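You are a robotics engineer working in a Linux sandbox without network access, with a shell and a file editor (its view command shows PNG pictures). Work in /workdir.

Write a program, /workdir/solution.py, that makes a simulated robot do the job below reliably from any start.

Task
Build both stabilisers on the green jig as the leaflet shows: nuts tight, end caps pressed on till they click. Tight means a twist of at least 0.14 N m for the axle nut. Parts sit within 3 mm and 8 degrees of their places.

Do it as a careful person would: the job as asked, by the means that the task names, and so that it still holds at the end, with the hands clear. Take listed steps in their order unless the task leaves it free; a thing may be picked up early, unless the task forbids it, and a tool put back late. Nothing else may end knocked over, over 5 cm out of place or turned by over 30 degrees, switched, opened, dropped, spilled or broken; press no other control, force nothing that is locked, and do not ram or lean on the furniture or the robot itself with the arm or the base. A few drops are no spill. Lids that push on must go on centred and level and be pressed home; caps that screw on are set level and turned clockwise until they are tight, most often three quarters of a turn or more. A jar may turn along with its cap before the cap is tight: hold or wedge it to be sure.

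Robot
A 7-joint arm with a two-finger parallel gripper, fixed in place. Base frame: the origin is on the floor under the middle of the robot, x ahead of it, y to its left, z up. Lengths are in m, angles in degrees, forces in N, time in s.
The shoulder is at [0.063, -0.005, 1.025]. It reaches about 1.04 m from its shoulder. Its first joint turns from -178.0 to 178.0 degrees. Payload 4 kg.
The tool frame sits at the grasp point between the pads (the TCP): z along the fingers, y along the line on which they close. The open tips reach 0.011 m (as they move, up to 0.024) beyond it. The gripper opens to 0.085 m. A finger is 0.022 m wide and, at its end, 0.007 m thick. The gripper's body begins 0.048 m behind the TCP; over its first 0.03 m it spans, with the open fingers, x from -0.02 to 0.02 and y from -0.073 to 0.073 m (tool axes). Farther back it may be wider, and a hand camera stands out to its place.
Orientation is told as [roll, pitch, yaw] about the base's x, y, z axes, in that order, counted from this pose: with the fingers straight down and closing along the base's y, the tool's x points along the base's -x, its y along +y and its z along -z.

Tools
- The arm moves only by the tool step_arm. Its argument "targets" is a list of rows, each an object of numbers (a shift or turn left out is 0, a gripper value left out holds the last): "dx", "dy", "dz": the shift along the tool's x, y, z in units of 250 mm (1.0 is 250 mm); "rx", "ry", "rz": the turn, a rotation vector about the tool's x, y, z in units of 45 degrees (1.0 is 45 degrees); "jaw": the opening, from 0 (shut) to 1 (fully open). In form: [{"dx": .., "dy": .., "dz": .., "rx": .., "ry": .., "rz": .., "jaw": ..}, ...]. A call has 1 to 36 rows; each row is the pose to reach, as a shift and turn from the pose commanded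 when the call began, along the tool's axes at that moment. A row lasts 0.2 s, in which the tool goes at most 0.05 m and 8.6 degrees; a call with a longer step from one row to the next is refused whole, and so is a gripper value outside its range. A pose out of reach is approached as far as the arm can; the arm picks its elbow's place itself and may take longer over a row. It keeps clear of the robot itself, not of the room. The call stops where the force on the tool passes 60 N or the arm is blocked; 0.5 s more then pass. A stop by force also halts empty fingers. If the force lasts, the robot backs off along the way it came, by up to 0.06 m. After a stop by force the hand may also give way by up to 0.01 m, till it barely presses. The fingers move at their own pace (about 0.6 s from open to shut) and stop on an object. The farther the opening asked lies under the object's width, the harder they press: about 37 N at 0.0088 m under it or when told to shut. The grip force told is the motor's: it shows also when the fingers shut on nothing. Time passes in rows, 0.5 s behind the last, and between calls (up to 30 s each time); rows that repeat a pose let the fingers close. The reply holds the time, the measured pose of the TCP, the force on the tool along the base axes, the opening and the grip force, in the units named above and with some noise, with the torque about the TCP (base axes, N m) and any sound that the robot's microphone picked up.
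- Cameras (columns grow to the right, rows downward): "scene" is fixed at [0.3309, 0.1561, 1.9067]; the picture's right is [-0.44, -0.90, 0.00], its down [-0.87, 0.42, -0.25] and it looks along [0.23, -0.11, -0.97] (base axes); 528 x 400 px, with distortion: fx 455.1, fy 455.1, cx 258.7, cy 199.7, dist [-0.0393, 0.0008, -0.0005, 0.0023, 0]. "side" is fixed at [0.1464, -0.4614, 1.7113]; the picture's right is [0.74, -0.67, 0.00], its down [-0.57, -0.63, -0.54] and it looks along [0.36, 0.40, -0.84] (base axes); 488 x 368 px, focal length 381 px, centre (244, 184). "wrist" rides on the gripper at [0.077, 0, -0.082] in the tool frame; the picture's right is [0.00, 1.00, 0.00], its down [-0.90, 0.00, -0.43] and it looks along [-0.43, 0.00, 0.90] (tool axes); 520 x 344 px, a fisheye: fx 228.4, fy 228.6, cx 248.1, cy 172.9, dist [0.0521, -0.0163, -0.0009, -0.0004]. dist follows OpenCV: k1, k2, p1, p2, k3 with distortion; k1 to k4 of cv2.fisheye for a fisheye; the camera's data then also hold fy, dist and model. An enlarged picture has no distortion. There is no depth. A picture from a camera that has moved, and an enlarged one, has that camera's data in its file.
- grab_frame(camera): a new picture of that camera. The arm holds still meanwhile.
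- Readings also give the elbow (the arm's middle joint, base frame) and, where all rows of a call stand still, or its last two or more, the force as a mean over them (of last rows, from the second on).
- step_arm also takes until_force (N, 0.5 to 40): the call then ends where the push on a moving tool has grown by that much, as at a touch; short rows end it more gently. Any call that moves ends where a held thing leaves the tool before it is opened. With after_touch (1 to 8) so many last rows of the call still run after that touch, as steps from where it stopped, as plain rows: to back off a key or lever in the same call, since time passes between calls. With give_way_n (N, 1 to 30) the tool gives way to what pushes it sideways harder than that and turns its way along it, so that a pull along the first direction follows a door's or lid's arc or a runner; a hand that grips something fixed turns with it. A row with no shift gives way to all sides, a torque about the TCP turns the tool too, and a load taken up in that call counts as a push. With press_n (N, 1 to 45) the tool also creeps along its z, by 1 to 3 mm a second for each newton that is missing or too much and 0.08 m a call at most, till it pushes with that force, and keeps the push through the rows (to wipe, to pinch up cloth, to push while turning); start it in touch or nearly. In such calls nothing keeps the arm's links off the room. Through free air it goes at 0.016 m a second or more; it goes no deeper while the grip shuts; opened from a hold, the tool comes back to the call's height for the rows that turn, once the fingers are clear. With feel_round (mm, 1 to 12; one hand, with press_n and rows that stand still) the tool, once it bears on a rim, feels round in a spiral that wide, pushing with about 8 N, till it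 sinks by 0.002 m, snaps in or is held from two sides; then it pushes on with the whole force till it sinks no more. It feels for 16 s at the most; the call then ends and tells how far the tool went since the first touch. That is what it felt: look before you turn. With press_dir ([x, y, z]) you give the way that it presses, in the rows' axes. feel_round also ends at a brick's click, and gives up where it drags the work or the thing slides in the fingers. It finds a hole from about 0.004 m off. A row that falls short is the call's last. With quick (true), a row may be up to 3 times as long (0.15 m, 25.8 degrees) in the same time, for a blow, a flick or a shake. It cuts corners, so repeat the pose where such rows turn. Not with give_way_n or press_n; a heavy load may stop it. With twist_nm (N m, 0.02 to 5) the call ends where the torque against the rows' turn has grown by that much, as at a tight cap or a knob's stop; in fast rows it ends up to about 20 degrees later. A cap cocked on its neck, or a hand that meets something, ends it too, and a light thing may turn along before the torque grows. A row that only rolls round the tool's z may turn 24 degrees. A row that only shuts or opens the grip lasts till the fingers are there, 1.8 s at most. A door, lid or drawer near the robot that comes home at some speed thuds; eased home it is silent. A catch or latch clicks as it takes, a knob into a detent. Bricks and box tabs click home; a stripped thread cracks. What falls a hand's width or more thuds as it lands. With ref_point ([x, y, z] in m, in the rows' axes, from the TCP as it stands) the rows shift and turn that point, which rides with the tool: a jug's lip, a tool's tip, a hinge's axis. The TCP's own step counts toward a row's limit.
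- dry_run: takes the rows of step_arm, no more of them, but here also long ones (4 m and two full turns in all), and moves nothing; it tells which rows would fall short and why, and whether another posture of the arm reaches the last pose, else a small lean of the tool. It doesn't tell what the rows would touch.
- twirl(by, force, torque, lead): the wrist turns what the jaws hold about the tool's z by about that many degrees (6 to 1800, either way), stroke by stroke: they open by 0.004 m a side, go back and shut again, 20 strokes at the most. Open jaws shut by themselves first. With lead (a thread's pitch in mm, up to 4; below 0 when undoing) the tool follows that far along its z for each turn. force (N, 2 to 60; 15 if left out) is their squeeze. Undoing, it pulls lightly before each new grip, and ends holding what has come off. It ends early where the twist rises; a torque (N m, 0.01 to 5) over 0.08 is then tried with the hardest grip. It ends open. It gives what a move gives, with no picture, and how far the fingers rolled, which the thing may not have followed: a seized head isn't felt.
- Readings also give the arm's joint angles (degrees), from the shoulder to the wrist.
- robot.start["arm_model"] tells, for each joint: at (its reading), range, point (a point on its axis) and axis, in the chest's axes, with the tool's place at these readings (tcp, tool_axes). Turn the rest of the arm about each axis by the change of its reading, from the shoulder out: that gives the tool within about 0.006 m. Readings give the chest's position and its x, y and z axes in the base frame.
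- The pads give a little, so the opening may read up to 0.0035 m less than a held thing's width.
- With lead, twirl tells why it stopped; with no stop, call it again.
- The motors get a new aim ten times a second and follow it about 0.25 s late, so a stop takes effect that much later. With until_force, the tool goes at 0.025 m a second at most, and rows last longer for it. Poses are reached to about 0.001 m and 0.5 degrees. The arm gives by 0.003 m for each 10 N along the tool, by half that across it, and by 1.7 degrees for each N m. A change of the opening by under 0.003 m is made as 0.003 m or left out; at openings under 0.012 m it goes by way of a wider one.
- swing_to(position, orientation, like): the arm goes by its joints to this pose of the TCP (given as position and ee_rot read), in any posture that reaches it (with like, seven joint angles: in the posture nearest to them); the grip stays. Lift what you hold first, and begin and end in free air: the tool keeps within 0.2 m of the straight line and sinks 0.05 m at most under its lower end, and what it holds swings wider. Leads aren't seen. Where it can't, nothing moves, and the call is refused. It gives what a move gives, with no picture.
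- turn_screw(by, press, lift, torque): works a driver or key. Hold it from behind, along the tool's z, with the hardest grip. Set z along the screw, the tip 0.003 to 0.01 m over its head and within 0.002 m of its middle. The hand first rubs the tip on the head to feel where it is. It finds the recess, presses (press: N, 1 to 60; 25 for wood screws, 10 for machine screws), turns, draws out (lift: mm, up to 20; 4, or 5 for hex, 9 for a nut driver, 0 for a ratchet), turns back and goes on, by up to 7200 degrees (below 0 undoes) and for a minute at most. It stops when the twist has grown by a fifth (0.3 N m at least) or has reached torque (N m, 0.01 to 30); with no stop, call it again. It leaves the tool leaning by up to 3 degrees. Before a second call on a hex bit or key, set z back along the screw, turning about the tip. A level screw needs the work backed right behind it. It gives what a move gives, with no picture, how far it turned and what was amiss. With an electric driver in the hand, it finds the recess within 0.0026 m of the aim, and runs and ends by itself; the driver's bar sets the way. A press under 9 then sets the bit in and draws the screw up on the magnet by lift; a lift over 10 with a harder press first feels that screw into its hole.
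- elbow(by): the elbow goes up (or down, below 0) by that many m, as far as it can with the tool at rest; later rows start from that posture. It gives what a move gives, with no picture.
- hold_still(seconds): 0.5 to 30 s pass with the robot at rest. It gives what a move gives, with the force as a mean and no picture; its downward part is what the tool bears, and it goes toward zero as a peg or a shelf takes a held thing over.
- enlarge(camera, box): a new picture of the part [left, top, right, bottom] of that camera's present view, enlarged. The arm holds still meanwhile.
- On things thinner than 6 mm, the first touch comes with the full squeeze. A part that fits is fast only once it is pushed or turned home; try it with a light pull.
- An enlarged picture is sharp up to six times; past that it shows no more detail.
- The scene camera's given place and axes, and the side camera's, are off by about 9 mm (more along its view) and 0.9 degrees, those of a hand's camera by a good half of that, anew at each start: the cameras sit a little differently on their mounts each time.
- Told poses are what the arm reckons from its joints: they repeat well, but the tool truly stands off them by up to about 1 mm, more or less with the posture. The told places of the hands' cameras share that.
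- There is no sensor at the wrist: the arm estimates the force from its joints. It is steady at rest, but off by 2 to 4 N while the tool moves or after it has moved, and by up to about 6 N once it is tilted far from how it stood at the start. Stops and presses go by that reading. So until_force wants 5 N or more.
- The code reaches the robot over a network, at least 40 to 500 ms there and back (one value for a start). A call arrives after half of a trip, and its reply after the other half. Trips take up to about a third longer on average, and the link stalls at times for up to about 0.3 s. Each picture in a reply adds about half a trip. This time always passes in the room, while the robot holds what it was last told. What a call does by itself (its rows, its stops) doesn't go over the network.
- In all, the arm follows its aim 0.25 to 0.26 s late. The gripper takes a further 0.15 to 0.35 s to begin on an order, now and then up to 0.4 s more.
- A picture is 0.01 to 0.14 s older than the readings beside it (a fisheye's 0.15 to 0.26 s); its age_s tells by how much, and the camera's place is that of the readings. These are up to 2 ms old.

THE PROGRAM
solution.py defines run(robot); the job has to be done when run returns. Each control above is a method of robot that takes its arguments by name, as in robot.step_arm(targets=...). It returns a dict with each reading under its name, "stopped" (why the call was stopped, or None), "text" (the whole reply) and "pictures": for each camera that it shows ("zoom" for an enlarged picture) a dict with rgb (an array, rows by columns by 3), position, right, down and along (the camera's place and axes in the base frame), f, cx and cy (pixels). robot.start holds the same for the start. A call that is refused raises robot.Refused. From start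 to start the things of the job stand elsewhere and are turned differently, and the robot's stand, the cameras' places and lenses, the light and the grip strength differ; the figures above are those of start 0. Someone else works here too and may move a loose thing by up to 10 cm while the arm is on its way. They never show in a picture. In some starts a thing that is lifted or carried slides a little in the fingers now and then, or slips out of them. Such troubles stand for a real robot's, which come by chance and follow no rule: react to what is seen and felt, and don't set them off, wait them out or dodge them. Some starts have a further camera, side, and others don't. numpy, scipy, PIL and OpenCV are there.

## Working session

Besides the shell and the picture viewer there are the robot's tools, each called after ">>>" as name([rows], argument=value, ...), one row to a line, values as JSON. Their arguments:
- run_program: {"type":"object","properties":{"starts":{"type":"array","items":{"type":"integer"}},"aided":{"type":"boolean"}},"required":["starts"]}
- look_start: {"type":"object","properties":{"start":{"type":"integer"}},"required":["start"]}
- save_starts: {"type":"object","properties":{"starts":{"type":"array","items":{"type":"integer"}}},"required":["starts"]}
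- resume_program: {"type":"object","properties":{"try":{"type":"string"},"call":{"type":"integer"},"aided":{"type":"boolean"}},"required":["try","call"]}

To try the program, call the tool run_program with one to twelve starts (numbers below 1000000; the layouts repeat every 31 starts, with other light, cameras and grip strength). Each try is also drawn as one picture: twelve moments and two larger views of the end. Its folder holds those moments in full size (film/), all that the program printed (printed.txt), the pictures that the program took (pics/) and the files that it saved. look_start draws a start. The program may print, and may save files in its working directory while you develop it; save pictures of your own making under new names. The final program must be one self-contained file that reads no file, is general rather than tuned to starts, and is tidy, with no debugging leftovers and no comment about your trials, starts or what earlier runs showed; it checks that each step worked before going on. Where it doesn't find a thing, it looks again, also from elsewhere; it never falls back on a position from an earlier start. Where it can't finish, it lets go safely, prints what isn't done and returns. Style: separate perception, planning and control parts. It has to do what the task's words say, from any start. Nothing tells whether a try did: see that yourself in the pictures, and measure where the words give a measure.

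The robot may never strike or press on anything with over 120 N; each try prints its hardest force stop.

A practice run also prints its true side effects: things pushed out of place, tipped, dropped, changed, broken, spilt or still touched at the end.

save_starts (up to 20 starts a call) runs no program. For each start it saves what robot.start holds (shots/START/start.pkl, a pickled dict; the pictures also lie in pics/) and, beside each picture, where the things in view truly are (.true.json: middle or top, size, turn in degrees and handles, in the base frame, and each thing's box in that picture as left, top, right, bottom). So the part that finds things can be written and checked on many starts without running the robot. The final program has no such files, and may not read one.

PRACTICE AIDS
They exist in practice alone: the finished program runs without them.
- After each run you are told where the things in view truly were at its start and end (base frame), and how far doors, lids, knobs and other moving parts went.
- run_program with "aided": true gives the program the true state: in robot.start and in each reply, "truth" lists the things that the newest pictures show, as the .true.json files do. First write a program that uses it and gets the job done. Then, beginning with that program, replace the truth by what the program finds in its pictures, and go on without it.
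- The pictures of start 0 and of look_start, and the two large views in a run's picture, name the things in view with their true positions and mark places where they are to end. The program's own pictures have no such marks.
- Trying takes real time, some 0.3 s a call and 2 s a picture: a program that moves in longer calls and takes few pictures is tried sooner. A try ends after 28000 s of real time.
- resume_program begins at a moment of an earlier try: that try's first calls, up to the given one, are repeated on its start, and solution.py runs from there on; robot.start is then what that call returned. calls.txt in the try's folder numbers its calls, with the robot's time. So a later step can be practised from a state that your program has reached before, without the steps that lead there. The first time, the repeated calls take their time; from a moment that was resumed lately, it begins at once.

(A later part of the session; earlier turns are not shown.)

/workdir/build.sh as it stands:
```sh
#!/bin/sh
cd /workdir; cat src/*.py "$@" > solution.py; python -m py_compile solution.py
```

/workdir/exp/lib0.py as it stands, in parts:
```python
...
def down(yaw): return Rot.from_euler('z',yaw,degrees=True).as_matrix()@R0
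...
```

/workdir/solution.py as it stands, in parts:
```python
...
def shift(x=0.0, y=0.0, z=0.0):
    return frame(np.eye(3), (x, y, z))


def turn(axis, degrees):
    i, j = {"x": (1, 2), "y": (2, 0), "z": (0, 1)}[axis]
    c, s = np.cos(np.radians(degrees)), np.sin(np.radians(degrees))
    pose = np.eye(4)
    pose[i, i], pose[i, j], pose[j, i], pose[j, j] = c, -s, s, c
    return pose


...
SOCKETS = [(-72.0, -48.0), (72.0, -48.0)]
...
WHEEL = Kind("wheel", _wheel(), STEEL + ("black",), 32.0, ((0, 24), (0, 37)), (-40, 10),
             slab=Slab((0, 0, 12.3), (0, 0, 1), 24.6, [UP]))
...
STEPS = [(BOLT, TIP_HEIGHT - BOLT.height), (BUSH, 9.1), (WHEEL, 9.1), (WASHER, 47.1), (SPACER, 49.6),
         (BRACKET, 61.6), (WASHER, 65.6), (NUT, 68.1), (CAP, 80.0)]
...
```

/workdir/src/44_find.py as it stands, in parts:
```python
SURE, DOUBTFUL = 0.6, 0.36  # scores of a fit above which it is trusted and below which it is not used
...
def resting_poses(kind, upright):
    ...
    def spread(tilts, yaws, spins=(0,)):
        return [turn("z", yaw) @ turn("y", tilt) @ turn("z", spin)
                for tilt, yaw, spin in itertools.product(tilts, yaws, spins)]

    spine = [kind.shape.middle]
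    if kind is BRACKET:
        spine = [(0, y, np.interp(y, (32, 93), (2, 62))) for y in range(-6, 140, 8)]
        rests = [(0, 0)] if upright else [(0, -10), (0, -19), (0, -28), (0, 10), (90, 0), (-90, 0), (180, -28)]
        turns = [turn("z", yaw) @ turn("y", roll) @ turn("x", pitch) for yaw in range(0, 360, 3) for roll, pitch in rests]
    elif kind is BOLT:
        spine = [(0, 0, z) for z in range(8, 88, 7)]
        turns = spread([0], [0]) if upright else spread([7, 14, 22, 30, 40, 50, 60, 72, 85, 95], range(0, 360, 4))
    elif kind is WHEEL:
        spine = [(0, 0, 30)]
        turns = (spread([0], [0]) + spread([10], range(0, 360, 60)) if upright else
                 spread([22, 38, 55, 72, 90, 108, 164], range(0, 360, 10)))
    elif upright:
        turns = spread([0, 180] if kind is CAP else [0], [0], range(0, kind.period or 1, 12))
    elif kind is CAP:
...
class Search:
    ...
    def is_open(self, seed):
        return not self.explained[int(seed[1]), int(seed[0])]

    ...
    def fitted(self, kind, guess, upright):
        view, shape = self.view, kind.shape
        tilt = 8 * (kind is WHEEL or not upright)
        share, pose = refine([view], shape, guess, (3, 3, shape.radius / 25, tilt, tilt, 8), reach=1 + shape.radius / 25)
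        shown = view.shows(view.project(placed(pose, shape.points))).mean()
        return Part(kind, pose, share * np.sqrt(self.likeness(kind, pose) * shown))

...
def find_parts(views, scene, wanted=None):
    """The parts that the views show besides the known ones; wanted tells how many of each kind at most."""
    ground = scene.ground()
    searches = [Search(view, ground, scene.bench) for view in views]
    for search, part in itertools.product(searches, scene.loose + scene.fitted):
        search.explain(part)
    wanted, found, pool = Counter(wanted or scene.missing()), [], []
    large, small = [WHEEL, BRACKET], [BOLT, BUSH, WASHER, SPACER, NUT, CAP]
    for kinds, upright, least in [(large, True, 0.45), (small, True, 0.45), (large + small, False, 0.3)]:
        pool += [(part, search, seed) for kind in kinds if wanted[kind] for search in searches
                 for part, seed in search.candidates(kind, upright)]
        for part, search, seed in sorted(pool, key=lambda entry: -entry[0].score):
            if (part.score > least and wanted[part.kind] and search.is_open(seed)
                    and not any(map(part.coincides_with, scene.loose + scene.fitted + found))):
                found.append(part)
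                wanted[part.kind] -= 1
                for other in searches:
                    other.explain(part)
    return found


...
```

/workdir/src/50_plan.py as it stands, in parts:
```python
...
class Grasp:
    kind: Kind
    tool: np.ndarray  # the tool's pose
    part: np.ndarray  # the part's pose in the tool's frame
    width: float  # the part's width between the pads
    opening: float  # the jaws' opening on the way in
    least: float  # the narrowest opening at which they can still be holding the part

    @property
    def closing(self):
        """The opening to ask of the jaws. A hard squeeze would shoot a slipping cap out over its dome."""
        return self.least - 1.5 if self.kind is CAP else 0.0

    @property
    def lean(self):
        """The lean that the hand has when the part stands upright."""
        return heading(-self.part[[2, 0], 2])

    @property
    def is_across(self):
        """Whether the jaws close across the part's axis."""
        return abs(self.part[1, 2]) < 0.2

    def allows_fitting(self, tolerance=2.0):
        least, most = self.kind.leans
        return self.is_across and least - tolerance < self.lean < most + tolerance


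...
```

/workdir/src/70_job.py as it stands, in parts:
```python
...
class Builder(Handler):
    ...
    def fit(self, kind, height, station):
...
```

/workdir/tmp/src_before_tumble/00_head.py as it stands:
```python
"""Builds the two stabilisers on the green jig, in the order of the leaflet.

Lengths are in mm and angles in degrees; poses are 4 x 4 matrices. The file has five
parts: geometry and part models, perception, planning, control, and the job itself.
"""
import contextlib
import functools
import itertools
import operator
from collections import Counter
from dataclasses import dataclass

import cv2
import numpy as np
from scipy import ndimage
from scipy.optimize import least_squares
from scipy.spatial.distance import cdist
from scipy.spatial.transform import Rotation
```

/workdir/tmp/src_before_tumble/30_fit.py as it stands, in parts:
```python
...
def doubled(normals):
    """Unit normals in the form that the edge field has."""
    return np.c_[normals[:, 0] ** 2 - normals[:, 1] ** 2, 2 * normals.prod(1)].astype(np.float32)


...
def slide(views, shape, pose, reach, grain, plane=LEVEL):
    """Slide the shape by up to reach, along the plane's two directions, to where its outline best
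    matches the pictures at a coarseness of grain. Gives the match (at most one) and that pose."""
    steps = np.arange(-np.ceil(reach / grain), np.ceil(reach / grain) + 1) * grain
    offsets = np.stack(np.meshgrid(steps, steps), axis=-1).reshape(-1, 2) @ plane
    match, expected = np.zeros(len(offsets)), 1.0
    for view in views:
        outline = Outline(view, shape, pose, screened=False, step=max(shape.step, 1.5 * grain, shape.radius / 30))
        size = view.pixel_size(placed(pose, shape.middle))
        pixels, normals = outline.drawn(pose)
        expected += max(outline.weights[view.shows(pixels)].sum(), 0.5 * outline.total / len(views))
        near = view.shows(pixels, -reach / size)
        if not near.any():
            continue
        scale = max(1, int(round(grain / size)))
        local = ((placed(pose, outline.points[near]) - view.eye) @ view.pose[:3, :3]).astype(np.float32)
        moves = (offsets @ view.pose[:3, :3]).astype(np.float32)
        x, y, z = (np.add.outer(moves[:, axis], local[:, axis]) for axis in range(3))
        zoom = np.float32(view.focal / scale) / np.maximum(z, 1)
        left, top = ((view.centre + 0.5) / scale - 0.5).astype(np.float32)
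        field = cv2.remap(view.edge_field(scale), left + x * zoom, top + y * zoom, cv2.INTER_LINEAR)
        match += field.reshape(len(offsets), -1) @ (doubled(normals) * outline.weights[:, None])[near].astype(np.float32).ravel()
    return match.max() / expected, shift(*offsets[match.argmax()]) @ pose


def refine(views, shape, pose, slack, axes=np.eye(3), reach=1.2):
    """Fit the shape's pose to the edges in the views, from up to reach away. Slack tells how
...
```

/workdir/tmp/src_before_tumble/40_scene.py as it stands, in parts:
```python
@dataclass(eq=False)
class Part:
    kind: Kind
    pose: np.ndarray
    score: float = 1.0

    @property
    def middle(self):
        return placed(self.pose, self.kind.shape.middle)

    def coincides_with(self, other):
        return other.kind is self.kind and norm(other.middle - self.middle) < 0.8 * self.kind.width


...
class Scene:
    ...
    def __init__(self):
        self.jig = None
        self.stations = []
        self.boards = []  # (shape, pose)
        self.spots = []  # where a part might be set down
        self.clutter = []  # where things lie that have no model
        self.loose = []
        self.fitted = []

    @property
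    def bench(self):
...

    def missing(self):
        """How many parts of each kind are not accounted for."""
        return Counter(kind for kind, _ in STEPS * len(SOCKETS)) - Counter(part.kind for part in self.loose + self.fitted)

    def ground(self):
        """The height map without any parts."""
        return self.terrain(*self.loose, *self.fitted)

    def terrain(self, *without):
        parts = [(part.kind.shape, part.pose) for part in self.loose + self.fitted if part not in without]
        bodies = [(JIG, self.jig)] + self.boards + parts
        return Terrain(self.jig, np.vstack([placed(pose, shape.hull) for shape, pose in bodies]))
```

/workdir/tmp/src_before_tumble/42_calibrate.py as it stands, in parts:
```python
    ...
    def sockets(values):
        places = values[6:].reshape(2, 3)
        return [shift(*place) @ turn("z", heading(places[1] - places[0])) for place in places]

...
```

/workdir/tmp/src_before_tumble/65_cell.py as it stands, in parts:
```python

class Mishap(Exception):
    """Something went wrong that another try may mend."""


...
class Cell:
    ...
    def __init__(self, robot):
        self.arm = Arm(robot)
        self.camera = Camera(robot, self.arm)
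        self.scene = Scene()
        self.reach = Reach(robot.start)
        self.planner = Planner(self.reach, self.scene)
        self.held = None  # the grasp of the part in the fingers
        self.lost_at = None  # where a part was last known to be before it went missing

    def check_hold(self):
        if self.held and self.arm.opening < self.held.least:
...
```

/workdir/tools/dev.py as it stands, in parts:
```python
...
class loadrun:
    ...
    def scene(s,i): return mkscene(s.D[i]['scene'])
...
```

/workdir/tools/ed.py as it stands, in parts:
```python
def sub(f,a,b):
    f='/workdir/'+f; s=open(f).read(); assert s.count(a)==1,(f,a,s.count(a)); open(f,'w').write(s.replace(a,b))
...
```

```bash
cd /workdir && cat src/70_job.py; cat exp/devhead.py
```

```text
# ======================================================================================
# Control: handling the parts
# ======================================================================================

class Handler(Cell):
    """Picks parts up and sets them down."""

    def look_at(self, part):
        return self.camera.look(part.middle, part.kind.shape.radius + 15)

    def examine(self, part):
        """Measure the part from the side and then from above its grasp, where the hand stays.
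        Tells whether it lies about as was thought."""
        scene, planner, shape = self.scene, self.planner, part.kind.shape
        grasp = planner.grasp(part)
        roll = self.reach.coordinates(grasp.tool)[5] if grasp else 0
        self.view_from(part.middle, 190 + shape.radius, roll - np.copysign(70, roll), 0)
        views = [self.look_at(part)]
        if grasp:
            gap = planner.hand_gap(scene.terrain(), grasp.tool, FULL_OPENING, FULL_OPENING, margin=18)
            self.travel(raised(grasp.tool, max(55 + 0.6 * shape.radius, 26 - gap)))
        else:
            self.view_from(part.middle, 190 + shape.radius)
        views.append(self.look_at(part))
        scene.loose.remove(part)
        for view in views:
            view.screens += [(other.kind.shape, other.pose) for other in scene.loose + scene.fitted
                             if norm(other.middle - part.middle) < 2 * other.kind.shape.radius]
        fit = pinpoint(views, part)
        if fit.score < SURE:
            others = find_parts(views, scene, {part.kind: 1})
            fit = max([fit] + [pinpoint(views, other) for other in others], key=score_of)
        if fit.score < DOUBTFUL:
            self.lost_at = part.middle
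            raise Mishap(f"the {part.kind.name} is no longer where it was seen")
        alike = norm(fit.middle - part.middle) < 15 and angle_between(fit.pose[:3, 2], part.pose[:3, 2]) < 25
        part.pose = fit.pose
        scene.loose = [other for other in scene.loose if not part.coincides_with(other)] + [part]
        return alike

    def make_room(self, part):
        """Move the part's nearest loose neighbour out of the way, if there is one that can be taken."""
        neighbours = [other for other in self.scene.loose if other is not part
                      and norm(other.middle - part.middle) < other.kind.shape.radius + 45 and self.planner.grasp(other)]
        if neighbours:
            self.pick(min(neighbours, key=lambda other: norm(other.middle - part.middle)))
            self.set_down()

    def pick(self, part):
        arm, name = self.arm, part.kind.name
        for _ in range(3):
            if self.examine(part):
                break
        grasp = self.planner.grasp(part)
        if grasp is None:
            self.make_room(part)
            self.lost_at = part.middle
            raise Mishap(f"the fingers have no room round the {name}")
        above = raised(grasp.tool, max(arm.aim[2, 3] - grasp.tool[2, 3], 55))
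        if norm(motion_values(inverse(arm.aim) @ above)) > 8:
            self.travel(above)
        arm.move(above, opening=grasp.opening, rest=3)
        if arm.ease(raised(grasp.tool, 12)):
            arm.ease(grasp.tool)
        if arm.stopped:
            self.planner.bumps.append(grasp.tool)
            arm.rise(1)
        if arm.pose[2, 3] < grasp.tool[2, 3] + 3.5:
            arm.set_jaws(grasp.closing)
        if not grasp.least < arm.opening < grasp.width + 3:
            self.lost_at = part.middle
            self.let_go(grasp.opening)
            raise Mishap(f"the fingers missed the {name}")
        # The pads centre the part between them, but it keeps its place along them.
        grasp.part = small_motion(motion_values(inverse(arm.pose) @ grasp.tool) * (1, 0, 1, 0, 1, 0)) @ grasp.part
        self.held = grasp
        self.scene.loose.remove(part)
        arm.rise(30, step=10)
        self.check_hold()

    def measure_hold(self, also=()):
        """See how the held part sits in the fingers. Gives the view, which takes in these points too."""
        held, shape = self.held, self.held.kind.shape
        points = np.array([placed(self.arm.pose @ held.part, shape.middle), *also])
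        views = [self.camera.look(points.mean(0), shape.radius + 16)]
        self.check_hold()
        fit = find_held(views[0], held.kind, views[0].tool @ held.part)
        if held.kind is BOLT:
            views.append(self.camera.look(fit.pose[:3, 3], 15))
            fit.pose = turned_to_head(views[1:], fit.pose)
        if fit.score > DOUBTFUL:
            held.part = inverse(views[0].tool) @ fit.pose
        views[-1].screens.append((shape, fit.pose))
        return views[-1]

    def let_go(self, opening, retreat=0):
        """Open the jaws, draw the fingers back by retreat and lift them clear."""
        self.arm.set_jaws(opening)
        self.held = None
        clear = self.arm.aim @ shift(z=-retreat)
        self.arm.follow([clear, raised(clear, 60)], step=15)

    def set_down(self):
        """Leave the held part on a free spot, from where it can be taken with a better grasp."""
        for last in (False, True):
            tool, part = self.planner.set_down(self.held) or (None, None)
            if tool is None:
                raise GiveUp(f"there is no place to set the {self.held.kind.name} down")
            self.travel(raised(tool, 35))
            if not last:
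                self.measure_hold()
        if not self.arm.ease(raised(tool, -0.5), touching=True):
            self.check_hold()
            self.arm.rise(1)
        self.let_go(self.held.width + 14, retreat=25)
        self.scene.loose.append(part)

    def stand_down(self):
        """Empty the hand, as gently as can still be done, and lift it clear."""
        with contextlib.suppress(Mishap, GiveUp, self.arm.robot.Refused):
            if self.held:
                self.set_down()
        if self.held:
            self.arm.ease(raised(self.arm.aim, self.scene.bench - self.arm.aim[2, 3]))
            self.let_go(self.held.opening)
        self.arm.rise(80)


class Builder(Handler):
    """Fits parts on the jig."""

    def fetch(self, kind, station):
        """Get a part of this kind into the fingers in such a way that it can be fitted."""
        part = self.choose(kind, station)
        for _ in range(4):
            self.pick(part)
            if self.held.allows_fitting():
                return
            self.set_down()
            part = self.scene.loose[-1]
        raise Mishap(f"the {kind.name} could not be stood upright")

    def track_tip(self, station, view, reach):
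        """Measure the top of the station's bolt, which has some play."""
        pose = slide([view], BOLT_TIP, station.tip, reach, 0.4)[1]
        share, pose = refine([view], BOLT_TIP, pose, (2, 2, 0, 0, 0, 0))
        if share > 0.3 and norm((pose - station.socket)[:2, 3]) < 3:
            station.tip = pose

    def hover(self, station, height, rim):
        """Hold the part above the station and measure both. Gives the tool's pose for the seated part."""
        kind = self.held.kind

        def delivery():
            tool = self.planner.delivery(self.held, station.seat(height))
            if tool is None:
                raise Mishap(f"the {kind.name} cannot be fitted as it is held")
            return tool

        tool = delivery()
        seat = tool @ self.held.part
        self.travel(raised(tool, rim - height + 30))
        view = self.measure_hold([station.tip[:3, 3]] if kind.is_small else ())
        if not self.held.allows_fitting(12):
            raise Mishap(f"the {kind.name} has swivelled in the fingers")
        if kind is BOLT:
            share, socket = refine([view], SOCKET, station.socket, (1, 1, 0, 0, 0, 0))
            if share > 0.5:
                station.tip = raised(socket, TIP_HEIGHT)
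        elif kind is not WHEEL:
            self.track_tip(station, view, 0.8)
        if kind in (BOLT, BRACKET):
            axes = seat[:3, :3]
        else:
            axes = levelled(tool @ self.held.part)[:3, :3]
        return frame(axes, station.seat(height)[:3, 3]) @ inverse(self.held.part)

    def searches(self, at_rim, past):
        """Ever wider moves by which the held part may find its way past a rim that it bears on."""
        arm, kind = self.arm, self.held.kind
        if kind is WHEEL:  # wiggles would drag the loose bush along
            offsets = [placed(turn("z", 137.5 * count), (0.4 * np.sqrt(count), 0, 0)) for count in range(2, 16)]
            return [functools.partial(arm.dab, shift(*offset) @ past, 6.5) for offset in offsets]
        radii = (0.5, 0.8, 1.4, 2.0, 0.5) if kind is BOLT else (0.4, 1.1, 1.8, 2.5)
        twists = {BOLT: (3, 6, 6, 8), BRACKET: (0.7, 1.2, 2)}.get(kind, itertools.repeat(0))
        return [functools.partial(arm.wiggle, (at_rim @ self.held.part)[:3, 3], pair, twist)
                for pair, twist in zip(itertools.pairwise(radii), twists)]

    def enter(self, at_rim):
        """Take the part just past a rim. Tells whether it went in."""
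        arm, past = self.arm, raised(at_rim, -4.5)

        def is_in():
            self.check_hold()
            return arm.pose[2, 3] < past[2, 3] + 1.1

        for height in (9, 2):
            if arm.aim[2, 3] > at_rim[2, 3] + height and not arm.ease(raised(at_rim, height)):
                self.check_hold()
                if arm.pose[2, 3] > at_rim[2, 3] + 4:
                    return False
        arm.move(past, step=1.1, rest=1, touching=True)
        for search in self.searches(at_rim, past):
            if not is_in():
                search()
        return is_in()

    def place(self, station, height):
        """Put the held part on the station's bolt, or the bolt into its socket."""
        arm, held = self.arm, self.held
        rims = {BOLT: [SOCKET_HEIGHT], WHEEL: [TIP_HEIGHT, height + BUSH.height],
                BRACKET: [TIP_HEIGHT, PIN_TOP - BRACKET_RISE]}.get(held.kind, [TIP_HEIGHT])
        for _ in range(3):
            tool = self.hover(station, height, rims[0])
            arm.move(raised(tool, max(rims[0] - height + 20, arm.aim[2, 3] - tool[2, 3] - 10)), step=10)
            if all(self.enter(raised(tool, rim - height)) for rim in rims):
                break
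            arm.move(raised(tool, rims[0] - height + 30), step=5)
        else:
            raise Mishap(f"the {held.kind.name} would not go on")
        gap = self.planner.hand_gap(self.scene.terrain(), tool, held.width + 5, held.width + 12)
        if not arm.ease(raised(tool, np.clip(1 - gap, 0, rims[-1] - height - 4.5)), touching=True):
            arm.rise(0.5, touching=True)
        self.let_go(held.width + 12)

    def over_bolt(self, station, height, yaws=range(0, 360, 20)):
        """The easiest pose with the tool pointing down the bolt and its TCP this high above the plate."""
        poses = [shift(*station.seat(height)[:3, 3]) @ leaning(yaw, 0) for yaw in yaws]
        return min(poses, key=self.reach.strain)

    def inspect(self, kind, height, station):
        """Look at the station. Gives the part on it and how far that stands above its seat."""
        seat = station.seat(height)
        self.travel(self.over_bolt(station, TIP_HEIGHT + 50 + 0.5 * kind.shape.radius))
        points = np.array([placed(seat, kind.shape.middle), station.tip[:3, 3]])
        view = self.camera.look(points.mean(0), kind.shape.radius + 0.3 * norm(points[1] - points[0]) + 8)
        if kind is not CAP:
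            self.track_tip(station, view, 3)
        if kind is not BOLT:
            view.screens.append((BOLT.shape, station.seat(TIP_HEIGHT - BOLT.height)))
        part = find_on_bolt(view, kind, seat, (SOCKET_HEIGHT if kind is BOLT else TIP_HEIGHT - height) + 2)
        proud = part.pose[2, 3] - seat[2, 3]
        if part.score < 0.38:
            station.served, self.lost_at = False, seat[:3, 3] if self.lost_at is None else self.lost_at
            raise Mishap(f"the {kind.name} is not on the jig")
        if proud > {BUSH: 9, NUT: 15, CAP: 9}.get(kind, 4.5):
            station.served = False
            self.scene.loose.append(part)
            raise Mishap(f"the {kind.name} is stuck above its seat")
        return part, proud

    def run_down(self, nut, height, station, torque):
        """Screw the nut down and tighten it. Tells whether the twist rose to this torque."""
        arm = self.arm
        flats = heading(nut.pose[:3, 0]) + np.arange(30, 360, 60)
        grip = self.over_bolt(station, height + tip_reach(NUT.width) + 2.5, flats)
        to_go = nut.pose[2, 3] - station.seat(height)[2, 3]

        def twirl(lift, angle, limit):
            arm.ease(frame(swing(arm.aim[:3, 2], -UP) @ arm.aim[:3, :3], grip[:3, 3] + np.clip(lift, 0, 4) * UP))
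            return arm.twirl(angle, limit)

        self.travel(raised(grip, 45))
        arm.set_jaws(NUT.width + 12)
        for count in range(4):
            snug = twirl(to_go - 3.5 * count - 1, 1800, torque)
            if arm.stopped:
                break
        for _ in range(2 * snug):
            twirl(0, 30, FINAL_TORQUE)
        self.let_go(NUT.width + 12)
        return snug

    def tighten(self, nut, height, station):
        for torque in SNUG_TORQUES:
            snug = self.run_down(nut, height, station, torque)
            nut, proud = self.inspect(NUT, height, station)
            if snug and proud < 4:
                return
        raise GiveUp(f"the {station.name} nut could not be tightened")

    def click(self, height, station):
        """Press the cap home with the shut fingers."""
        arm = self.arm
        for force in (28, 36, 44):
            home = self.over_bolt(station, height + CAP.height + tip_reach(0))
            self.travel(raised(home, 35))
            arm.set_jaws(0)
            arm.ease(raised(home, -1))
            arm.press(force)
            arm.rise(35, step=15)
            self.inspect(CAP, height, station)
            if arm.clicks:
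                return
        raise GiveUp(f"the {station.name} cap did not click home")

    def fit(self, kind, height, station):
        if not station.served:
            self.fetch(kind, station)
            station.served, self.arm.clicks = True, 0
            self.place(station, height)
        part, _ = self.inspect(kind, height, station)
        if kind is NUT:
            self.tighten(part, height, station)
        elif kind is CAP:
            self.click(height, station)
        self.scene.fitted.append(Part(kind, station.seat(height)))
        station.served, self.lost_at = False, None


# ======================================================================================
# The job
# ======================================================================================

def persist(builder, action, *arguments, tries=12):
    """Do the action, beginning it again after each mishap."""
    for _ in range(tries):
        try:
            if builder.held:
                builder.set_down()
            return action(*arguments)
        except (Mishap, builder.arm.robot.Refused) as mishap:
            print(f"Trying again: {mishap}.")
    raise GiveUp("too many tries went wrong")


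def run(robot):
    builder = Builder(robot)
    todo = [(kind, height, number) for kind, height in STEPS for number in range(len(SOCKETS))]
    try:
        persist(builder, builder.calibrate)
        persist(builder, builder.survey)
        while todo:
            kind, height, number = todo[0]
            persist(builder, builder.fit, kind, height, builder.scene.stations[number])
            todo.pop(0)
        print("Both stabilisers are built.")
    except GiveUp as reason:
        print(f"Stopped, because {reason}.")
        print("Not done:", ", ".join(f"{STATION_NAMES[number]} {kind.name}" for kind, _, number in todo))
    builder.stand_down()

import pickle as _pk, time as _time, sys as _sys, re as _re, traceback as _tb
_LOG=open('log.txt','w'); _T0=_time.time(); _VF=open('views.pkl','wb'); _EF=open('events.pkl','wb')
np.set_printoptions(precision=1,suppress=True,linewidth=200)
class _S: t=0; n=0; call=0; cell=None
def log(*a): print(f'[{_time.time()-_T0:.0f} t{_S.t:.0f} c{_S.call} v{_S.n-1}]',*[f'{x:.2f}' if isinstance(x,(float,np.floating)) else x for x in a],file=_LOG,flush=True)
def _ev(**k): _pk.dump(k,_EF); _EF.flush()
def _snap(sc): return dict(jig=sc.jig,boards=[(1 if s is board_shape(1) else -1,p) for s,p in sc.boards],spots=sc.spots,clutter=np.float32(sc.clutter),loose=[(p.kind.name,p.pose) for p in sc.loose],fitted=[(p.kind.name,p.pose) for p in sc.fitted],stations=[(s.name,s.socket,s.tip) for s in sc.stations])
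def _j(p): return placed(inverse(_S.cell.scene.jig),p)
def _rel(a,b): return np.r_[b[:3,3]-a[:3,3],motion_values(b@inverse(a))[3:]]
def _wrap(owner,name,after,before=None):
    f=owner[name] if isinstance(owner,dict) else getattr(owner,name)
    def _w(*a,**k):
        b=before(*a,**k) if before else None
        r=f(*a,**k)
        if after: after(r,b,*a,**k)
        return r
    owner.__setitem__(name,_w) if isinstance(owner,dict) else setattr(owner,name,_w)
def _a(v,b,self,*a):
    f=_sys._getframe(2)
    while f.f_code.co_name in('look','<lambda>','_w','look_at'): f=f.f_back
    v.n=_S.n; _S.n+=1; _S.call+=1; c=_S.cell
    _pk.dump(dict(pose=v.pose,tool=v.tool,focal=v.focal,centre=v.centre,tag=f.f_code.co_name,args=a,opening=self.arm.opening,joints=self.arm.joints,corr=self.correction,mount=self.given_mount,gains=self.gains,call=_S.call,scene=_snap(c.scene)),_VF); _VF.flush()
_wrap(Camera,'look',_a)
def _a(r,b,self,reply):
    _S.t=reply['t']; _S.call+=hasattr(self,'aim')
    x=' | '.join(l for l in reply['text'].split('\n') if not l.startswith(('t:','position','ee_rot','elbow','chest','joint','wrist_force','moment','grip_width','finger_force','mean force','pictures')))
    if x and hasattr(self,'aim'): log('   said:',x[:260],self.force,'op',self.opening)
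_wrap(Arm,'_read',_a)
_wrap(Cell,'__init__',None,lambda self,r: setattr(_S,'cell',self))
_wrap(Cell,'unwind',lambda r,b,s: log('unwind',b,s.arm.joints),lambda s:s.arm.joints)
_wrap(Arm,'raise_elbow',lambda r,b,s: log('elbow',b,s.joints),lambda s:s.joints)
_wrap(Arm,'wiggle',lambda r,b,s,p,ra,tw: log('   wiggle',ra,tw,'dz',s.pose[2,3]-b,s.force),lambda s,*a:s.pose[2,3])
_wrap(Arm,'dab',lambda r,b,s,g,l: log('   wiggle dab','dz',s.pose[2,3]-b,s.force),lambda s,*a:s.pose[2,3])
G=globals()
_wrap(G,'calibrate',lambda r,b,s: log('cal',len(s),motion_values(r[0]),r[2]))
def _pp(p): return f"{p.kind.name} {p.score:.2f}"+(f"/t{tilt_of(p.pose):.0f}" if tilt_of(p.pose)>3 else '')+f"@{','.join(str(int(x)) for x in _j(p.middle)[:2])}"
_wrap(G,'find_parts',lambda r,b,v,*a: log('found',len(v),'views',len(r),' '.join(map(_pp,r))))
def _a(r,b,views,part,*a): log(' pinpoint',_pp(r),'z',_j(r.pose[:3,3])[2],r.middle-part.middle); _ev(what='pinpoint',views=[v.n for v in views],kind=r.kind.name,guess=part.pose,pose=r.pose,score=r.score)
_wrap(G,'pinpoint',_a)
def _a(r,b,view,kind,e,*a): views=[view]; T=inverse(views[0].tool); log(' held',kind.name,r.score,_rel(T@e,T@r.pose)); _ev(what='held',views=[v.n for v in views],kind=kind.name,guess=e,pose=r.pose,score=r.score)
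_wrap(G,'find_held',_a)
def _a(r,b,view,kind,e,*a): log(' onbolt',kind.name,r.score,_rel(e,r.pose)); _ev(what='onbolt',views=[view.n],kind=kind.name,guess=e,pose=r.pose,score=r.score)
_wrap(G,'find_on_bolt',_a)
_wrap(G,'turned_to_head',lambda r,b,v,p,*a: log('  head',heading((inverse(p)@r)[:3,0])))
def _a(r,b,views,shape,pose,*a,**k):
    if shape in (BOLT_TIP,SOCKET) and _S.cell.scene.stations:
        n='tip' if shape is BOLT_TIP else 'socket'; log('  '+n,r[0],min(((r[1]-s.socket)[:2,3] for s in _S.cell.scene.stations),key=norm)); _ev(what=n,views=[v.n for v in views],kind=n,guess=pose,pose=r[1],score=r[0])
_wrap(G,'refine',_a)
_wrap(Handler,'pick',lambda r,b,s,p: log(' picked lean',s.held.lean,s.held.part[:3,3],'op',s.arm.opening,s.arm.squeeze,s.arm.joints))
_wrap(Handler,'set_down',lambda r,b,s: log(' set down',_pp(s.scene.loose[-1])))
_wrap(Handler,'let_go',None,lambda s,o,*a,**k: s.held and log('  let go at',_j((s.arm.pose@s.held.part)[:3,3]),'tilt',tilt_of(s.arm.pose@s.held.part),s.arm.force))
_wrap(Builder,'enter',lambda r,b,s,t,*a: log('  enter',r,(s.arm.pose@s.held.part-t@s.held.part)[:3,3],s.arm.force))
_wrap(Arm,'twirl',lambda r,b,s,a,t: log('  twirled',a,t,r))
_wrap(Builder,'fit',None,lambda s,k,h,st: log('FIT',k.name,st.name))
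Mishap.__init__=lambda s,m: log('MISHAP',m)
GiveUp.__init__=lambda s,m: log('GIVEUP',m)
_run=run
def run(robot):
    try: _run(robot)
    except BaseException: log('CRASH',_tb.format_exc()); raise SystemExit('crashed, see log.txt') from None
    log('END')
```

```bash
cd /workdir && cp -r src tmp/src_tumble && cp tmp/src_before_tumble/*.py src/ && ls src
./build.sh && awk 'length>120{print FILENAME": "FNR": "length}' src/*.py; cat tools/ed.py tools/sum.sh; sed -n 195,350p src/50_plan.py
```

```text
00_head.py
10_geometry.py
20_models.py
30_fit.py
40_scene.py
42_calibrate.py
44_find.py
50_plan.py
60_arm.py
65_cell.py
70_job.py
src/30_fit.py: 173: 129
src/40_scene.py: 47: 122
src/44_find.py: 58: 122
src/44_find.py: 151: 121
src/50_plan.py: 311: 121
def sub(f,a,b):
    f='/workdir/'+f; s=open(f).read(); assert s.count(a)==1,(f,a,s.count(a)); open(f,'w').write(s.replace(a,b))
def between(f,a,b,new):
    f='/workdir/'+f; s=open(f).read(); i=s.index(a); j=s.index(b,i) if b else len(s); open(f,'w').write(s[:i]+new+s[j:])
#!/bin/bash
# sum.sh NNN : one block per start with mishaps
for d in /workdir/runs/$1_*; do r=$(basename $d); s=${r#*start}; echo "== $r L$((s%31)) grip $(grep -m1 -o 'picked.* op [0-9.]* [0-9.]*' $d/log.txt | awk '{print $NF}') wiggles $(grep -c wiggle $d/log.txt) snaps $(grep -c snap $d/log.txt) stagings $(grep -c 'set down' $d/log.txt) $(tail -1 $d/log.txt)"; grep -h "MISHAP\|GIVEUP\|CRASH\|crack" $d/log.txt | sed -E 's/^\[[0-9]+ t[0-9]+ /[/; s/MISHAP the //; s/ out of the fingers//' | head -${2:-14} | tr '\n' ';'; echo; grep -h -i "refus\|Error" $d/printed.txt | head -3; done
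            cover = np.clip((bite - line[:, 2]) / 3, 0, 1) * np.clip(10 - np.abs(line[:, 0] + across), 0, 1)
            lowest = placed(leaning(90, lean), [(-across - 11, 0, bite), (-across + 11, 0, bite)])[:, 2].min()
            below = max(-lowest - np.mean(kind.grip, axis=0)[1], 0) * (not kind.leans[0] <= lean <= kind.leans[1])
            if cover.mean() > 0.15 and (kind is not WHEEL or lowest > half[1] - 0.5):
                places.append((20 * (1 - cover.mean()) + abs(across) / 2 + below, (across, bite)))
        return places

    def _effort(self, tool):
        """A charge for how awkward it is to grasp with the finger tips at this pose."""
        tilt, skew = angle_between(tool[:3, 2], -UP), abs(90 - angle_between(tool[:3, 1], UP))
        if tilt > 66 or skew > 14:
            return np.inf
        return self._strain(tool @ shift(z=-15)) + tilt / 4 + skew / 2

    def _strain(self, tool):
        return max(self.reach.strain(tool), self.reach.strain(raised(tool, self.LIFT)))

    def _surplus(self, lean):
        """How much more this lean is than the hand can undo when it sets the part down."""
        return lean - np.clip(lean, *self.LEANS)

    def _stagings(self, kind, lean):
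        """How often a part held with this lean has to be set down before it can be fitted."""
        if kind.leans[0] <= lean <= kind.leans[1]:
            return 0
        return 1 + np.searchsorted([kind.steadiness, 105], abs(self._surplus(lean)))

    def _side_grips(self, kind, pose):
        """The ways to take the part across its axis: (cost, (part, attitude, widths, pad places))."""
        upright = tilt_of(pose) < 30
        widths = kind.width, 2 * kind.shape.high[1] if kind is NUT and not upright else kind.width
        if kind is BRACKET:
            yaws = [90]
        elif kind is NUT and upright:
            yaws = range(30, 360, 60)
        else:
            yaws = heading(pose[2, :2]) + np.arange(0, 360, 15 if upright else 10)
        for lean in range(-45, kind.leans[1] + 1, 5) if kind in (WHEEL, BRACKET) else range(-180, 180, 5):
            detour = 60 * self._stagings(kind, lean) + min(abs(self._surplus(lean)), 20) + abs(lean) / 4
            places = self._pad_places(kind, lean)
            for yaw in yaws:
                attitude = pose @ shift(0, *np.mean(kind.grip, axis=0)) @ leaning(yaw, lean)
                yield detour + self._effort(attitude), (pose, attitude, widths, places)

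    def _rough_grips(self, part):
        """The ways to take a lying part by its ends or askew, which only serves to get it out of a corner."""
        kind, axis = part.kind, heading(part.pose[:3, 2])
        points = placed(part.pose, kind.shape.hull)
        places = [(abs(across) + 3 * (5 - bite), (across, bite))
                  for across in (0, -4, 4) for bite in np.arange(5, 2 - kind.width / 2, -1)]
        yaws = [yaw for yaw in range(0, 360, 10) if abs(wrapped(yaw, 90)) <= 20]
        for yaw, lean, skew in itertools.product(yaws, range(-50, 31, 5), range(-12, 13, 3)):
            attitude = shift(*part.middle) @ leaning(axis + yaw, lean) @ turn("x", skew)
            widths = min(kind.width, kind.height), np.ptp(points @ attitude[:3, 1])
            cost = 2 * abs(wrapped(yaw, 90)) + self._effort(attitude)
            deep = [(charge, place) for charge, place in places if place[1] >= 2 or yaw % 180 == 90]
            yield cost, (part.pose, attitude, widths, deep)

    def grasp(self, part):
        """The best grasp of a loose part, or None."""
        kind, scene = part.kind, self.scene
        terrain = scene.terrain(part)
        clutter = Terrain(scene.jig, scene.clutter + (self.CLUTTER_HEIGHT - PLATE_HEIGHT) * UP)

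        def risk(tool, opening):
            points = placed(tool, finger_shape(int(opening), int(opening)).hull[::3])
            nearness = sum(max(1 - norm((tool - bump) * (30, 30, 30, 1)) / 12, 0) for bump in self.bumps)
            return 40 * np.sqrt(np.mean(points[:, 2] < clutter.heights(points, 8))) + 30 * nearness

        def settle(grip):
            pose, attitude, (least, width), places = grip

            def check(choice):
                (across, bite), spare = choice
                tool = attitude @ shift(-across, 0, bite - tip_reach(width))
                grasp = Grasp(kind, tool, inverse(tool) @ pose, width, width + spare, least - 3)
                charge = self._crowding(terrain, tool, width, grasp.opening)
                return charge + risk(tool, grasp.opening) if charge < np.inf else charge, grasp

            if self.hand_gap(terrain, attitude @ shift(z=-tip_reach(width)), width, width + 8) < -40:
                return np.inf, None
            return cheapest([(cost + (16 - spare) / 2, (place, spare)) for cost, place in places for spare in (16, 8)],
                            check)

        grips = list(self._side_grips(kind, part.pose))
        if kind.reversible:
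            grips += self._side_grips(kind, part.pose @ shift(z=kind.height) @ turn("x", 180))
        grasp = cheapest(grips, settle)[1]
        if grasp is None and kind.is_small and abs(tilt_of(part.pose) - 90) < 10:
            grasp = cheapest(self._rough_grips(part), settle)[1]
        return grasp

    def delivery(self, grasp, seat):
        """The tool's best pose with the part on its seat, or None."""
        terrain = self.scene.terrain()

        def check(tool):
            shortfall = -self.hand_gap(terrain, tool, grasp.width + 5, grasp.width + 12)
            return self._strain(tool) + max(shortfall, 0), tool

        yaws = range(0, 360, grasp.kind.period or 10)
        return cheapest([(0, seat @ turn("z", yaw) @ inverse(grasp.part)) for yaw in yaws], check)[1]

    def _free_spots(self, terrain, room):
        """Some level places with this much room round them, the nearest to the jig first."""
        around = room * np.array(list(itertools.product((-1, 0, 1), (-1, 0, 1), (0,))))
        spots = [(*spot[:2], top) for spot, top in zip(self.scene.spots, terrain.heights(self.scene.spots, room))
                 if top - terrain.heights(spot + around, 0).min() < 1]
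        return sorted(spots, key=lambda spot: norm(placed(inverse(self.scene.jig), spot)))[::len(spots) // 40 + 1]

    def _set_down_as(self, grasp, attitude):
        """Like set_down, for the tool in this attitude turned about the vertical."""
        kind, terrain, middle = grasp.kind, self.scene.terrain(), grasp.kind.shape.middle
        points = placed(attitude @ grasp.part, kind.shape.hull)
        foot = np.r_[placed(attitude @ grasp.part, middle)[:2], points[:, 2].min()]
        spots = self._free_spots(terrain, int(norm((points - foot)[:, :2], axis=1).max()) + 12)
        tools = [shift(*spot) @ turn("z", yaw) @ shift(*-foot) @ attitude for spot in spots for yaw in range(0, 360, 20)]
        options = [(self._strain(tool) + norm((tool - self.scene.jig)[:2, 3]) / 60, tool) for tool in tools]

        def check(tool):
            fall = max(1 - self.hand_gap(terrain, tool, grasp.width, grasp.width + 14, margin=4), 0)
            return fall if fall < 12 else np.inf, (tool, fall)

        for _ in range(25):
            tool, fall = cheapest(options, check)[1] or (None, 0)
            if tool is None:
                break
            pose = tool @ grasp.part
            lying = tilt_of(pose) > 60
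            axis = unit(pose[:3, 2] * (1, 1, 0)) if lying else UP
            part = Part(kind, frame(swing(pose[:3, 2], axis) @ pose[:3, :3], placed(pose, middle)) @ shift(*-middle))
            again = self.grasp(part)
            if again and again.is_across and self._stagings(kind, round(again.lean)) <= lying:
                return raised(tool, fall), part
            options = [(cost, other) for cost, other in options
                       if angle_between(other[:3, 1], tool[:3, 1]) > 25 or norm((other - tool)[:3, 3]) > 80]
        return None

    def set_down(self, grasp):
        """The tool's pose for leaving the part on a free spot, upright if the hand can lean that
        far and else on its side, and the part as it will then lie; or None."""
        kind, upright = grasp.kind, inverse(grasp.part)
        attitudes = []
        if grasp.is_across and abs(self._surplus(grasp.lean)) <= kind.steadiness:
            attitudes += [upright @ turn("y", tip) for tip in
                          (self._surplus(grasp.lean), np.clip(grasp.lean, -kind.steadiness, kind.steadiness))]
        if kind not in (WHEEL, BRACKET):
            attitudes.append(min((leaning(0, lean) for lean in np.arange(*self.LEANS, 3)),
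                                 key=lambda tool: abs(tilt_of(tool @ grasp.part) - 90) + 20 * tool[2, 2]))
        return next(filter(None, (self._set_down_as(grasp, attitude) for attitude in attitudes)), None)
```

```bash
cd /workdir && for r in 017 018 022; do grep -h "MISHAP\|GIVEUP" runs/${r}_*/log.txt | sed -E 's/^\[[^]]*\] //' ; done | sort | uniq -c | sort -rn; grep -B3 -A3 "no longer" runs/018_*/log.txt runs/022_*/log.txt | cut -c1-220 | head -60
```

```text
     12 MISHAP the fingers have no room round the bolt
      8 MISHAP the wheel is not on the jig
      8 MISHAP the fingers missed the cap
      7 MISHAP the fingers have no room round the washer
      6 MISHAP the wheel slipped out of the fingers
      6 MISHAP the fingers missed the nut
      5 MISHAP the cap slipped out of the fingers
      4 MISHAP the wheel would not go on
      4 MISHAP the washer slipped out of the fingers
      4 MISHAP the fingers missed the wheel
      4 MISHAP the bracket slipped out of the fingers
      4 GIVEUP too many tries went wrong
      3 MISHAP the spacer slipped out of the fingers
      3 MISHAP the nut slipped out of the fingers
      3 MISHAP the cap is not on the jig
      3 MISHAP the bolt is not on the jig
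      2 MISHAP the spacer is no longer where it was seen
      2 MISHAP the cap is no longer where it was seen
      2 MISHAP the bush slipped out of the fingers
      2 MISHAP the bush is not on the jig
      2 MISHAP the bracket is not on the jig
      2 MISHAP the bolt slipped out of the fingers
      2 MISHAP the bolt has swivelled in the fingers
      1 MISHAP the washer is not on the jig
      1 MISHAP the washer is no longer where it was seen
      1 MISHAP the spacer is not on the jig
      1 MISHAP the nut is not on the jig
      1 MISHAP the fingers missed the washer
      1 MISHAP the fingers missed the spacer
      1 MISHAP the fingers missed the bolt
      1 MISHAP the cap would not go on
      1 MISHAP the cap has swivelled in the fingers
      1 MISHAP the bush is stuck above its seat
      1 MISHAP the bolt could not be stood upright
      1 GIVEUP no loose bracket was found
```

```bash
cd /workdir && cat > build.sh <<'E'
#!/bin/sh
cd /workdir; python - "$@" <<'P'
import sys,glob
parts=[open(f).read().strip('\n') for f in sorted(glob.glob('src/*.py'))+sys.argv[1:]]
open('solution.py','w').write('\n\n\n'.join(parts)+'\n')
P
python -m py_compile solution.py
E
cat > tmp/tidy1.py <<'E'
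import sys; sys.path.insert(0,'tools')
from ed import *
BAR='# '+'='*86+'\n'
def head(t): return BAR+'# '+t+'\n'+BAR+'\n'
def prepend(f,t): s=open(f).read().lstrip('\n'); open(f,'w').write(t+s)
sub('src/00_head.py','''Lengths are in mm and angles in degrees; poses are 4 x 4 matrices. The file has five
parts: geometry and part models, perception, planning, control, and the job itself.
''','''The hand camera finds the jig and is calibrated on its sockets. It then finds the loose parts
by fitting their models to its pictures. Each part is measured again from close by, picked
up, measured in the fingers, put on, and looked at on the jig before the next one is begun.

Lengths are in mm and angles in degrees; poses are 4 x 4 matrices. The file goes from geometry
and models through perception, planning and control to the job itself.
''')
prepend('src/40_scene.py',head('Perception: what is known of the scene'))
prepend('src/42_calibrate.py',head('Perception: calibrating the camera'))
prepend('src/44_find.py',head('Perception: finding things'))
sub('src/65_cell.py','class Mishap(Exception):',head('Control: getting about and looking round')+'class Mishap(Exception):')
sub('src/30_fit.py','''        match += field.reshape(len(offsets), -1) @ (doubled(normals) * outline.weights[:, None])[near].astype(np.float32).ravel()
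''','''        template = (doubled(normals) * outline.weights[:, None])[near].astype(np.float32)
        match += field.reshape(len(offsets), -1) @ template.ravel()
''')
sub('src/40_scene.py','''        return Counter(kind for kind, _ in STEPS * len(SOCKETS)) - Counter(part.kind for part in self.loose + self.fitted)
''','''        return Counter(kind for kind, _ in STEPS * len(SOCKETS)) - Counter(part.kind for part in self.parts)
''')
sub('src/40_scene.py','''    def missing(self):''','''    @property
    def parts(self):
        return self.loose + self.fitted

    def missing(self):''')
sub('src/40_scene.py','self.terrain(*self.loose, *self.fitted)','self.terrain(*self.parts)')
sub('src/40_scene.py','''    def terrain(self, *without):
        parts = [(part.kind.shape, part.pose) for part in self.loose + self.fitted if''','''    def terrain(self, *without):
        """The height map of all that is known, but for these parts."""
        parts = [(part.kind.shape, part.pose) for part in self.parts if''')
sub('src/40_scene.py','''        self.fitted = []
''','''        self.fitted = []
        self.phantoms = []  # parts that a closer look did not bear out
''')
sub('src/40_scene.py','''class Part:
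    kind: Kind
    pose: np.ndarray
    score: float = 1.0
''','''class Part:
    kind: Kind
    pose: np.ndarray
    score: float = 1.0  # how well the pictures bear it out
''')
sub('src/44_find.py','''        turns = [turn("z", yaw) @ turn("y", roll) @ turn("x", pitch) for yaw in range(0, 360, 3) for roll, pitch in rests]
''','''        turns = [turn("z", yaw) @ turn("y", roll) @ turn("x", pitch)
                 for yaw in range(0, 360, 3) for roll, pitch in rests]
''')
sub('src/44_find.py','''        tilt = 8 * (kind is WHEEL or not upright)
        share, pose = refine([view], shape, guess, (3, 3, shape.radius / 25, tilt, tilt, 8), reach=1 + shape.radius / 25)
''','''        tilt, depth = 8 * (kind is WHEEL or not upright), shape.radius / 25
        share, pose = refine([view], shape, guess, (3, 3, depth, tilt, tilt, 8), reach=1 + depth)
''')
sub('src/44_find.py','itertools.product(searches, scene.loose + scene.fitted)','itertools.product(searches, scene.parts)')
sub('src/44_find.py','''            if (part.score > least and wanted[part.kind] and search.is_open(seed)
                    and not any(map(part.coincides_with, scene.loose + scene.fitted + found))):
''','''            doubt = 0.1 * max(sum(map(part.coincides_with, scene.phantoms)) - 1, 0)
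            if (part.score > least + doubt and wanted[part.kind] and search.is_open(seed)
                    and not any(map(part.coincides_with, scene.parts + found))):
''')
sub('src/50_plan.py','''        tools = [shift(*spot) @ turn("z", yaw) @ shift(*-foot) @ attitude for spot in spots for yaw in range(0, 360, 20)]
''','''        tools = [shift(*spot) @ turn("z", yaw) @ shift(*-foot) @ attitude
                 for spot in spots for yaw in range(0, 360, 20)]
''')
sub('src/70_job.py','''for other in scene.loose + scene.fitted
''','''for other in scene.parts
''')
sub('src/70_job.py','''        if fit.score < DOUBTFUL:
            self.lost_at''','''        if fit.score < DOUBTFUL:
            scene.phantoms.append(part)
            self.lost_at''')
sub('src/70_job.py','''    """Do the action, beginning it again after each mishap."""''','''    """Do the action, beginning it again after a mishap, a refused call or a fit that breaks down."""''')
sub('src/70_job.py','''except (Mishap, builder.arm.robot.Refused) as mishap:''','''except (Mishap, builder.arm.robot.Refused, ValueError, cv2.error) as mishap:''')
sub('src/70_job.py','''contextlib.suppress(Mishap, GiveUp, self.arm.robot.Refused):''','''contextlib.suppress(Mishap, GiveUp, self.arm.robot.Refused, ValueError, cv2.error):''')
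E
python tmp/tidy1.py && ./build.sh && awk 'length>120{print FILENAME": "FNR": "length}' src/*.py; grep -n "scene.loose + scene.fitted\|self.loose + self.fitted" src/*; ./build.sh exp/devhead.py; cat tmp/t.py | head -30; timeout 500 python tmp/t.py 3 13 2>&1 | tail -12 | cut -c1-200
```

```text
src/40_scene.py:50:        return self.loose + self.fitted
exec(open('/workdir/tools/dev.py').read())
K=KINDS
for s in map(int,sys.argv[1:]):
    V,T,sc=scene011(s); sc.loose=[Part(K[n],p) for n,p in pickle.load(open(f'tmp/found{s}.pkl','rb'))]
    if s==41: c=[p for p in sc.loose if p.kind is CAP][1]; c.pose=c.pose@shift(z=18)@turn("x",180)
    R=reach_of(s-31); P=Planner(R,sc); sc.spots,sc.clutter=chart(V,sc.jig); out=[]; t=time.time()
    if s==46:
        M=mosaic(V,sc.jig,z=0)
        for pts,c in ((sc.spots,(0,255,0)),(sc.clutter,(255,0,255))):
            for q in placed(inverse(sc.jig),pts): cv2.circle(M,(int((q[0]+640)*1.4),int((140-q[1])*1.4)),2,c,-1)
        cv2.imwrite('tmp/a.png',cv2.resize(M,None,fx=.75,fy=.75,interpolation=cv2.INTER_AREA))
    for k in ALL:
        for p in [p for p in sc.loose if p.kind is k]:
            o=k.name
            for i in range(4):
                g=P.grasp(p); sc.loose.remove(p)
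                if g is None: o+=' NONE'; break
                o+=f' {g.lean:.0f}'+'r'*(not g.is_across)
                if g.allows_fitting(): break
                r=P.set_down(g)
                if r is None: o+=' NOSPOT'; break
                m=placed(g.part,(0,*np.mean(k.grip,0)))
                p=r[1]; sc.loose.append(p); o+=f'(tool tilt {180-tilt_of(g.tool):.0f} across {m[0]:.0f} bite {tip_reach(g.width)-m[2]:.0f} tilt {tilt_of(r[0]@g.part):.0f} at {placed(inverse(sc.jig),p.middle).round()} fall {placed(r[0]@g.part,k.shape.middle)[2]-p.middle[2]:.1f})'
            if o!=k.name+' 0' and o!=k.name+' -0': out.append(o)
    print(s,len(sc.spots),f'{time.time()-t:.0f}s',' | '.join(out),flush=True)
Traceback (most recent call last):
  File "/workdir/tmp/t.py", line 4, in <module>
    V,T,sc=scene011(s); sc.loose=[Part(K[n],p) for n,p in pickle.load(open(f'tmp/found{s}.pkl','rb'))]
           ~~~~~~~~^^^
  File "<string>", line 126, in scene011
  File "<string>", line 113, in run011
  File "<string>", line 35, in __init__
  File "<string>", line 27, in stream
FileNotFoundError: [Errno 2] No such file or directory: '/workdir/runs/011_start3/views.pkl'
```

```bash
cd /workdir && cat > tmp/tidy2.py <<'E'
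import sys; sys.path.insert(0,'tools')
from ed import *
sub('src/70_job.py','''    """Do the action, beginning it again after a mishap, a refused call or a fit that breaks down."""''','''    """Do the action, beginning it again after each setback."""''')
sub('src/70_job.py','''except (Mishap, builder.arm.robot.Refused, ValueError, cv2.error) as mishap:
            print(f"Trying again: {mishap}.")''','''except builder.setbacks as setback:
            print(f"Trying again: {setback}.")''')
sub('src/70_job.py','''contextlib.suppress(Mishap, GiveUp, self.arm.robot.Refused, ValueError, cv2.error):''','''contextlib.suppress(GiveUp, *self.setbacks):''')
sub('src/65_cell.py','''before it went missing
''','''before it went missing
        self.setbacks = Mishap, robot.Refused, ValueError, cv2.error  # the last two from fits that break down
''')
E
python tmp/tidy2.py && ./build.sh exp/devhead.py; timeout 250 python tmp/t.py 44 2>&1 | tail -3 | cut -c1-400 & cat tools/surv.py | head -20; timeout 280 python tools/surv.py 0 018 2>&1 | tail -8 | cut -c1-200; wait
```

```text
exec(open('/workdir/tools/dev.py').read())
# surv.py half NNN : redo the first survey of each run
for d in sorted(glob.glob(f'/workdir/runs/{sys.argv[2]}_*'))[int(sys.argv[1])::2]:
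    r=os.path.basename(d); V=loadrun(r); S=[V[i] for i in range(len(V)) if V.D[i]['tag']=='photograph'][:14]
    sc=V.scene(S[0].n); t=time.time(); sc.boards=list(filter(None,(find_board(S,sc.jig,s) for s in(-1,1))))
    P=find_parts(S,sc); print(r[-3:],len(sc.boards),len(P),f'{time.time()-t:.0f}s',' '.join(f"{p.kind.name} {p.score:.2f}"+(f"/t{tilt_of(p.pose):.0f}" if tilt_of(p.pose)>3 else '')+f"@{','.join(str(int(x)) for x in placed(inverse(sc.jig),p.pose[:3,3]))}" for p in P if p.score<.66 or tilt_of(p.pose)>15),flush=True)
44 510 27s bolt -65(tool tilt 29 across 0 bite 2 tilt 3 at [ 140. -140.   22.] fall 0.0) 0 | wheel -25 | bracket -10 | bracket -10 | nut -5
t33 2 18 59s bush 0.66@-347,-120,-9
t35 2 18 54s bush 0.61@-338,-128,-9 bush 0.59@353,-107,-9
t40 2 18 45s nut 0.64@322,-243,-21 nut 0.64@-49,-211,-21 bush 0.62@-347,-120,-9
t43 2 18 40s bolt 0.65@-244,-230,-22 nut 0.64@-90,-151,-21 bolt 0.64@142,-205,-22 nut 0.63@137,-151,-21 bush 0.54@346,-120,-9 bush 0.52@-347,-120,-9
t47 2 18 45s bush 0.59@-369,-131,-9 nut 0.58@-249,43,-21
```

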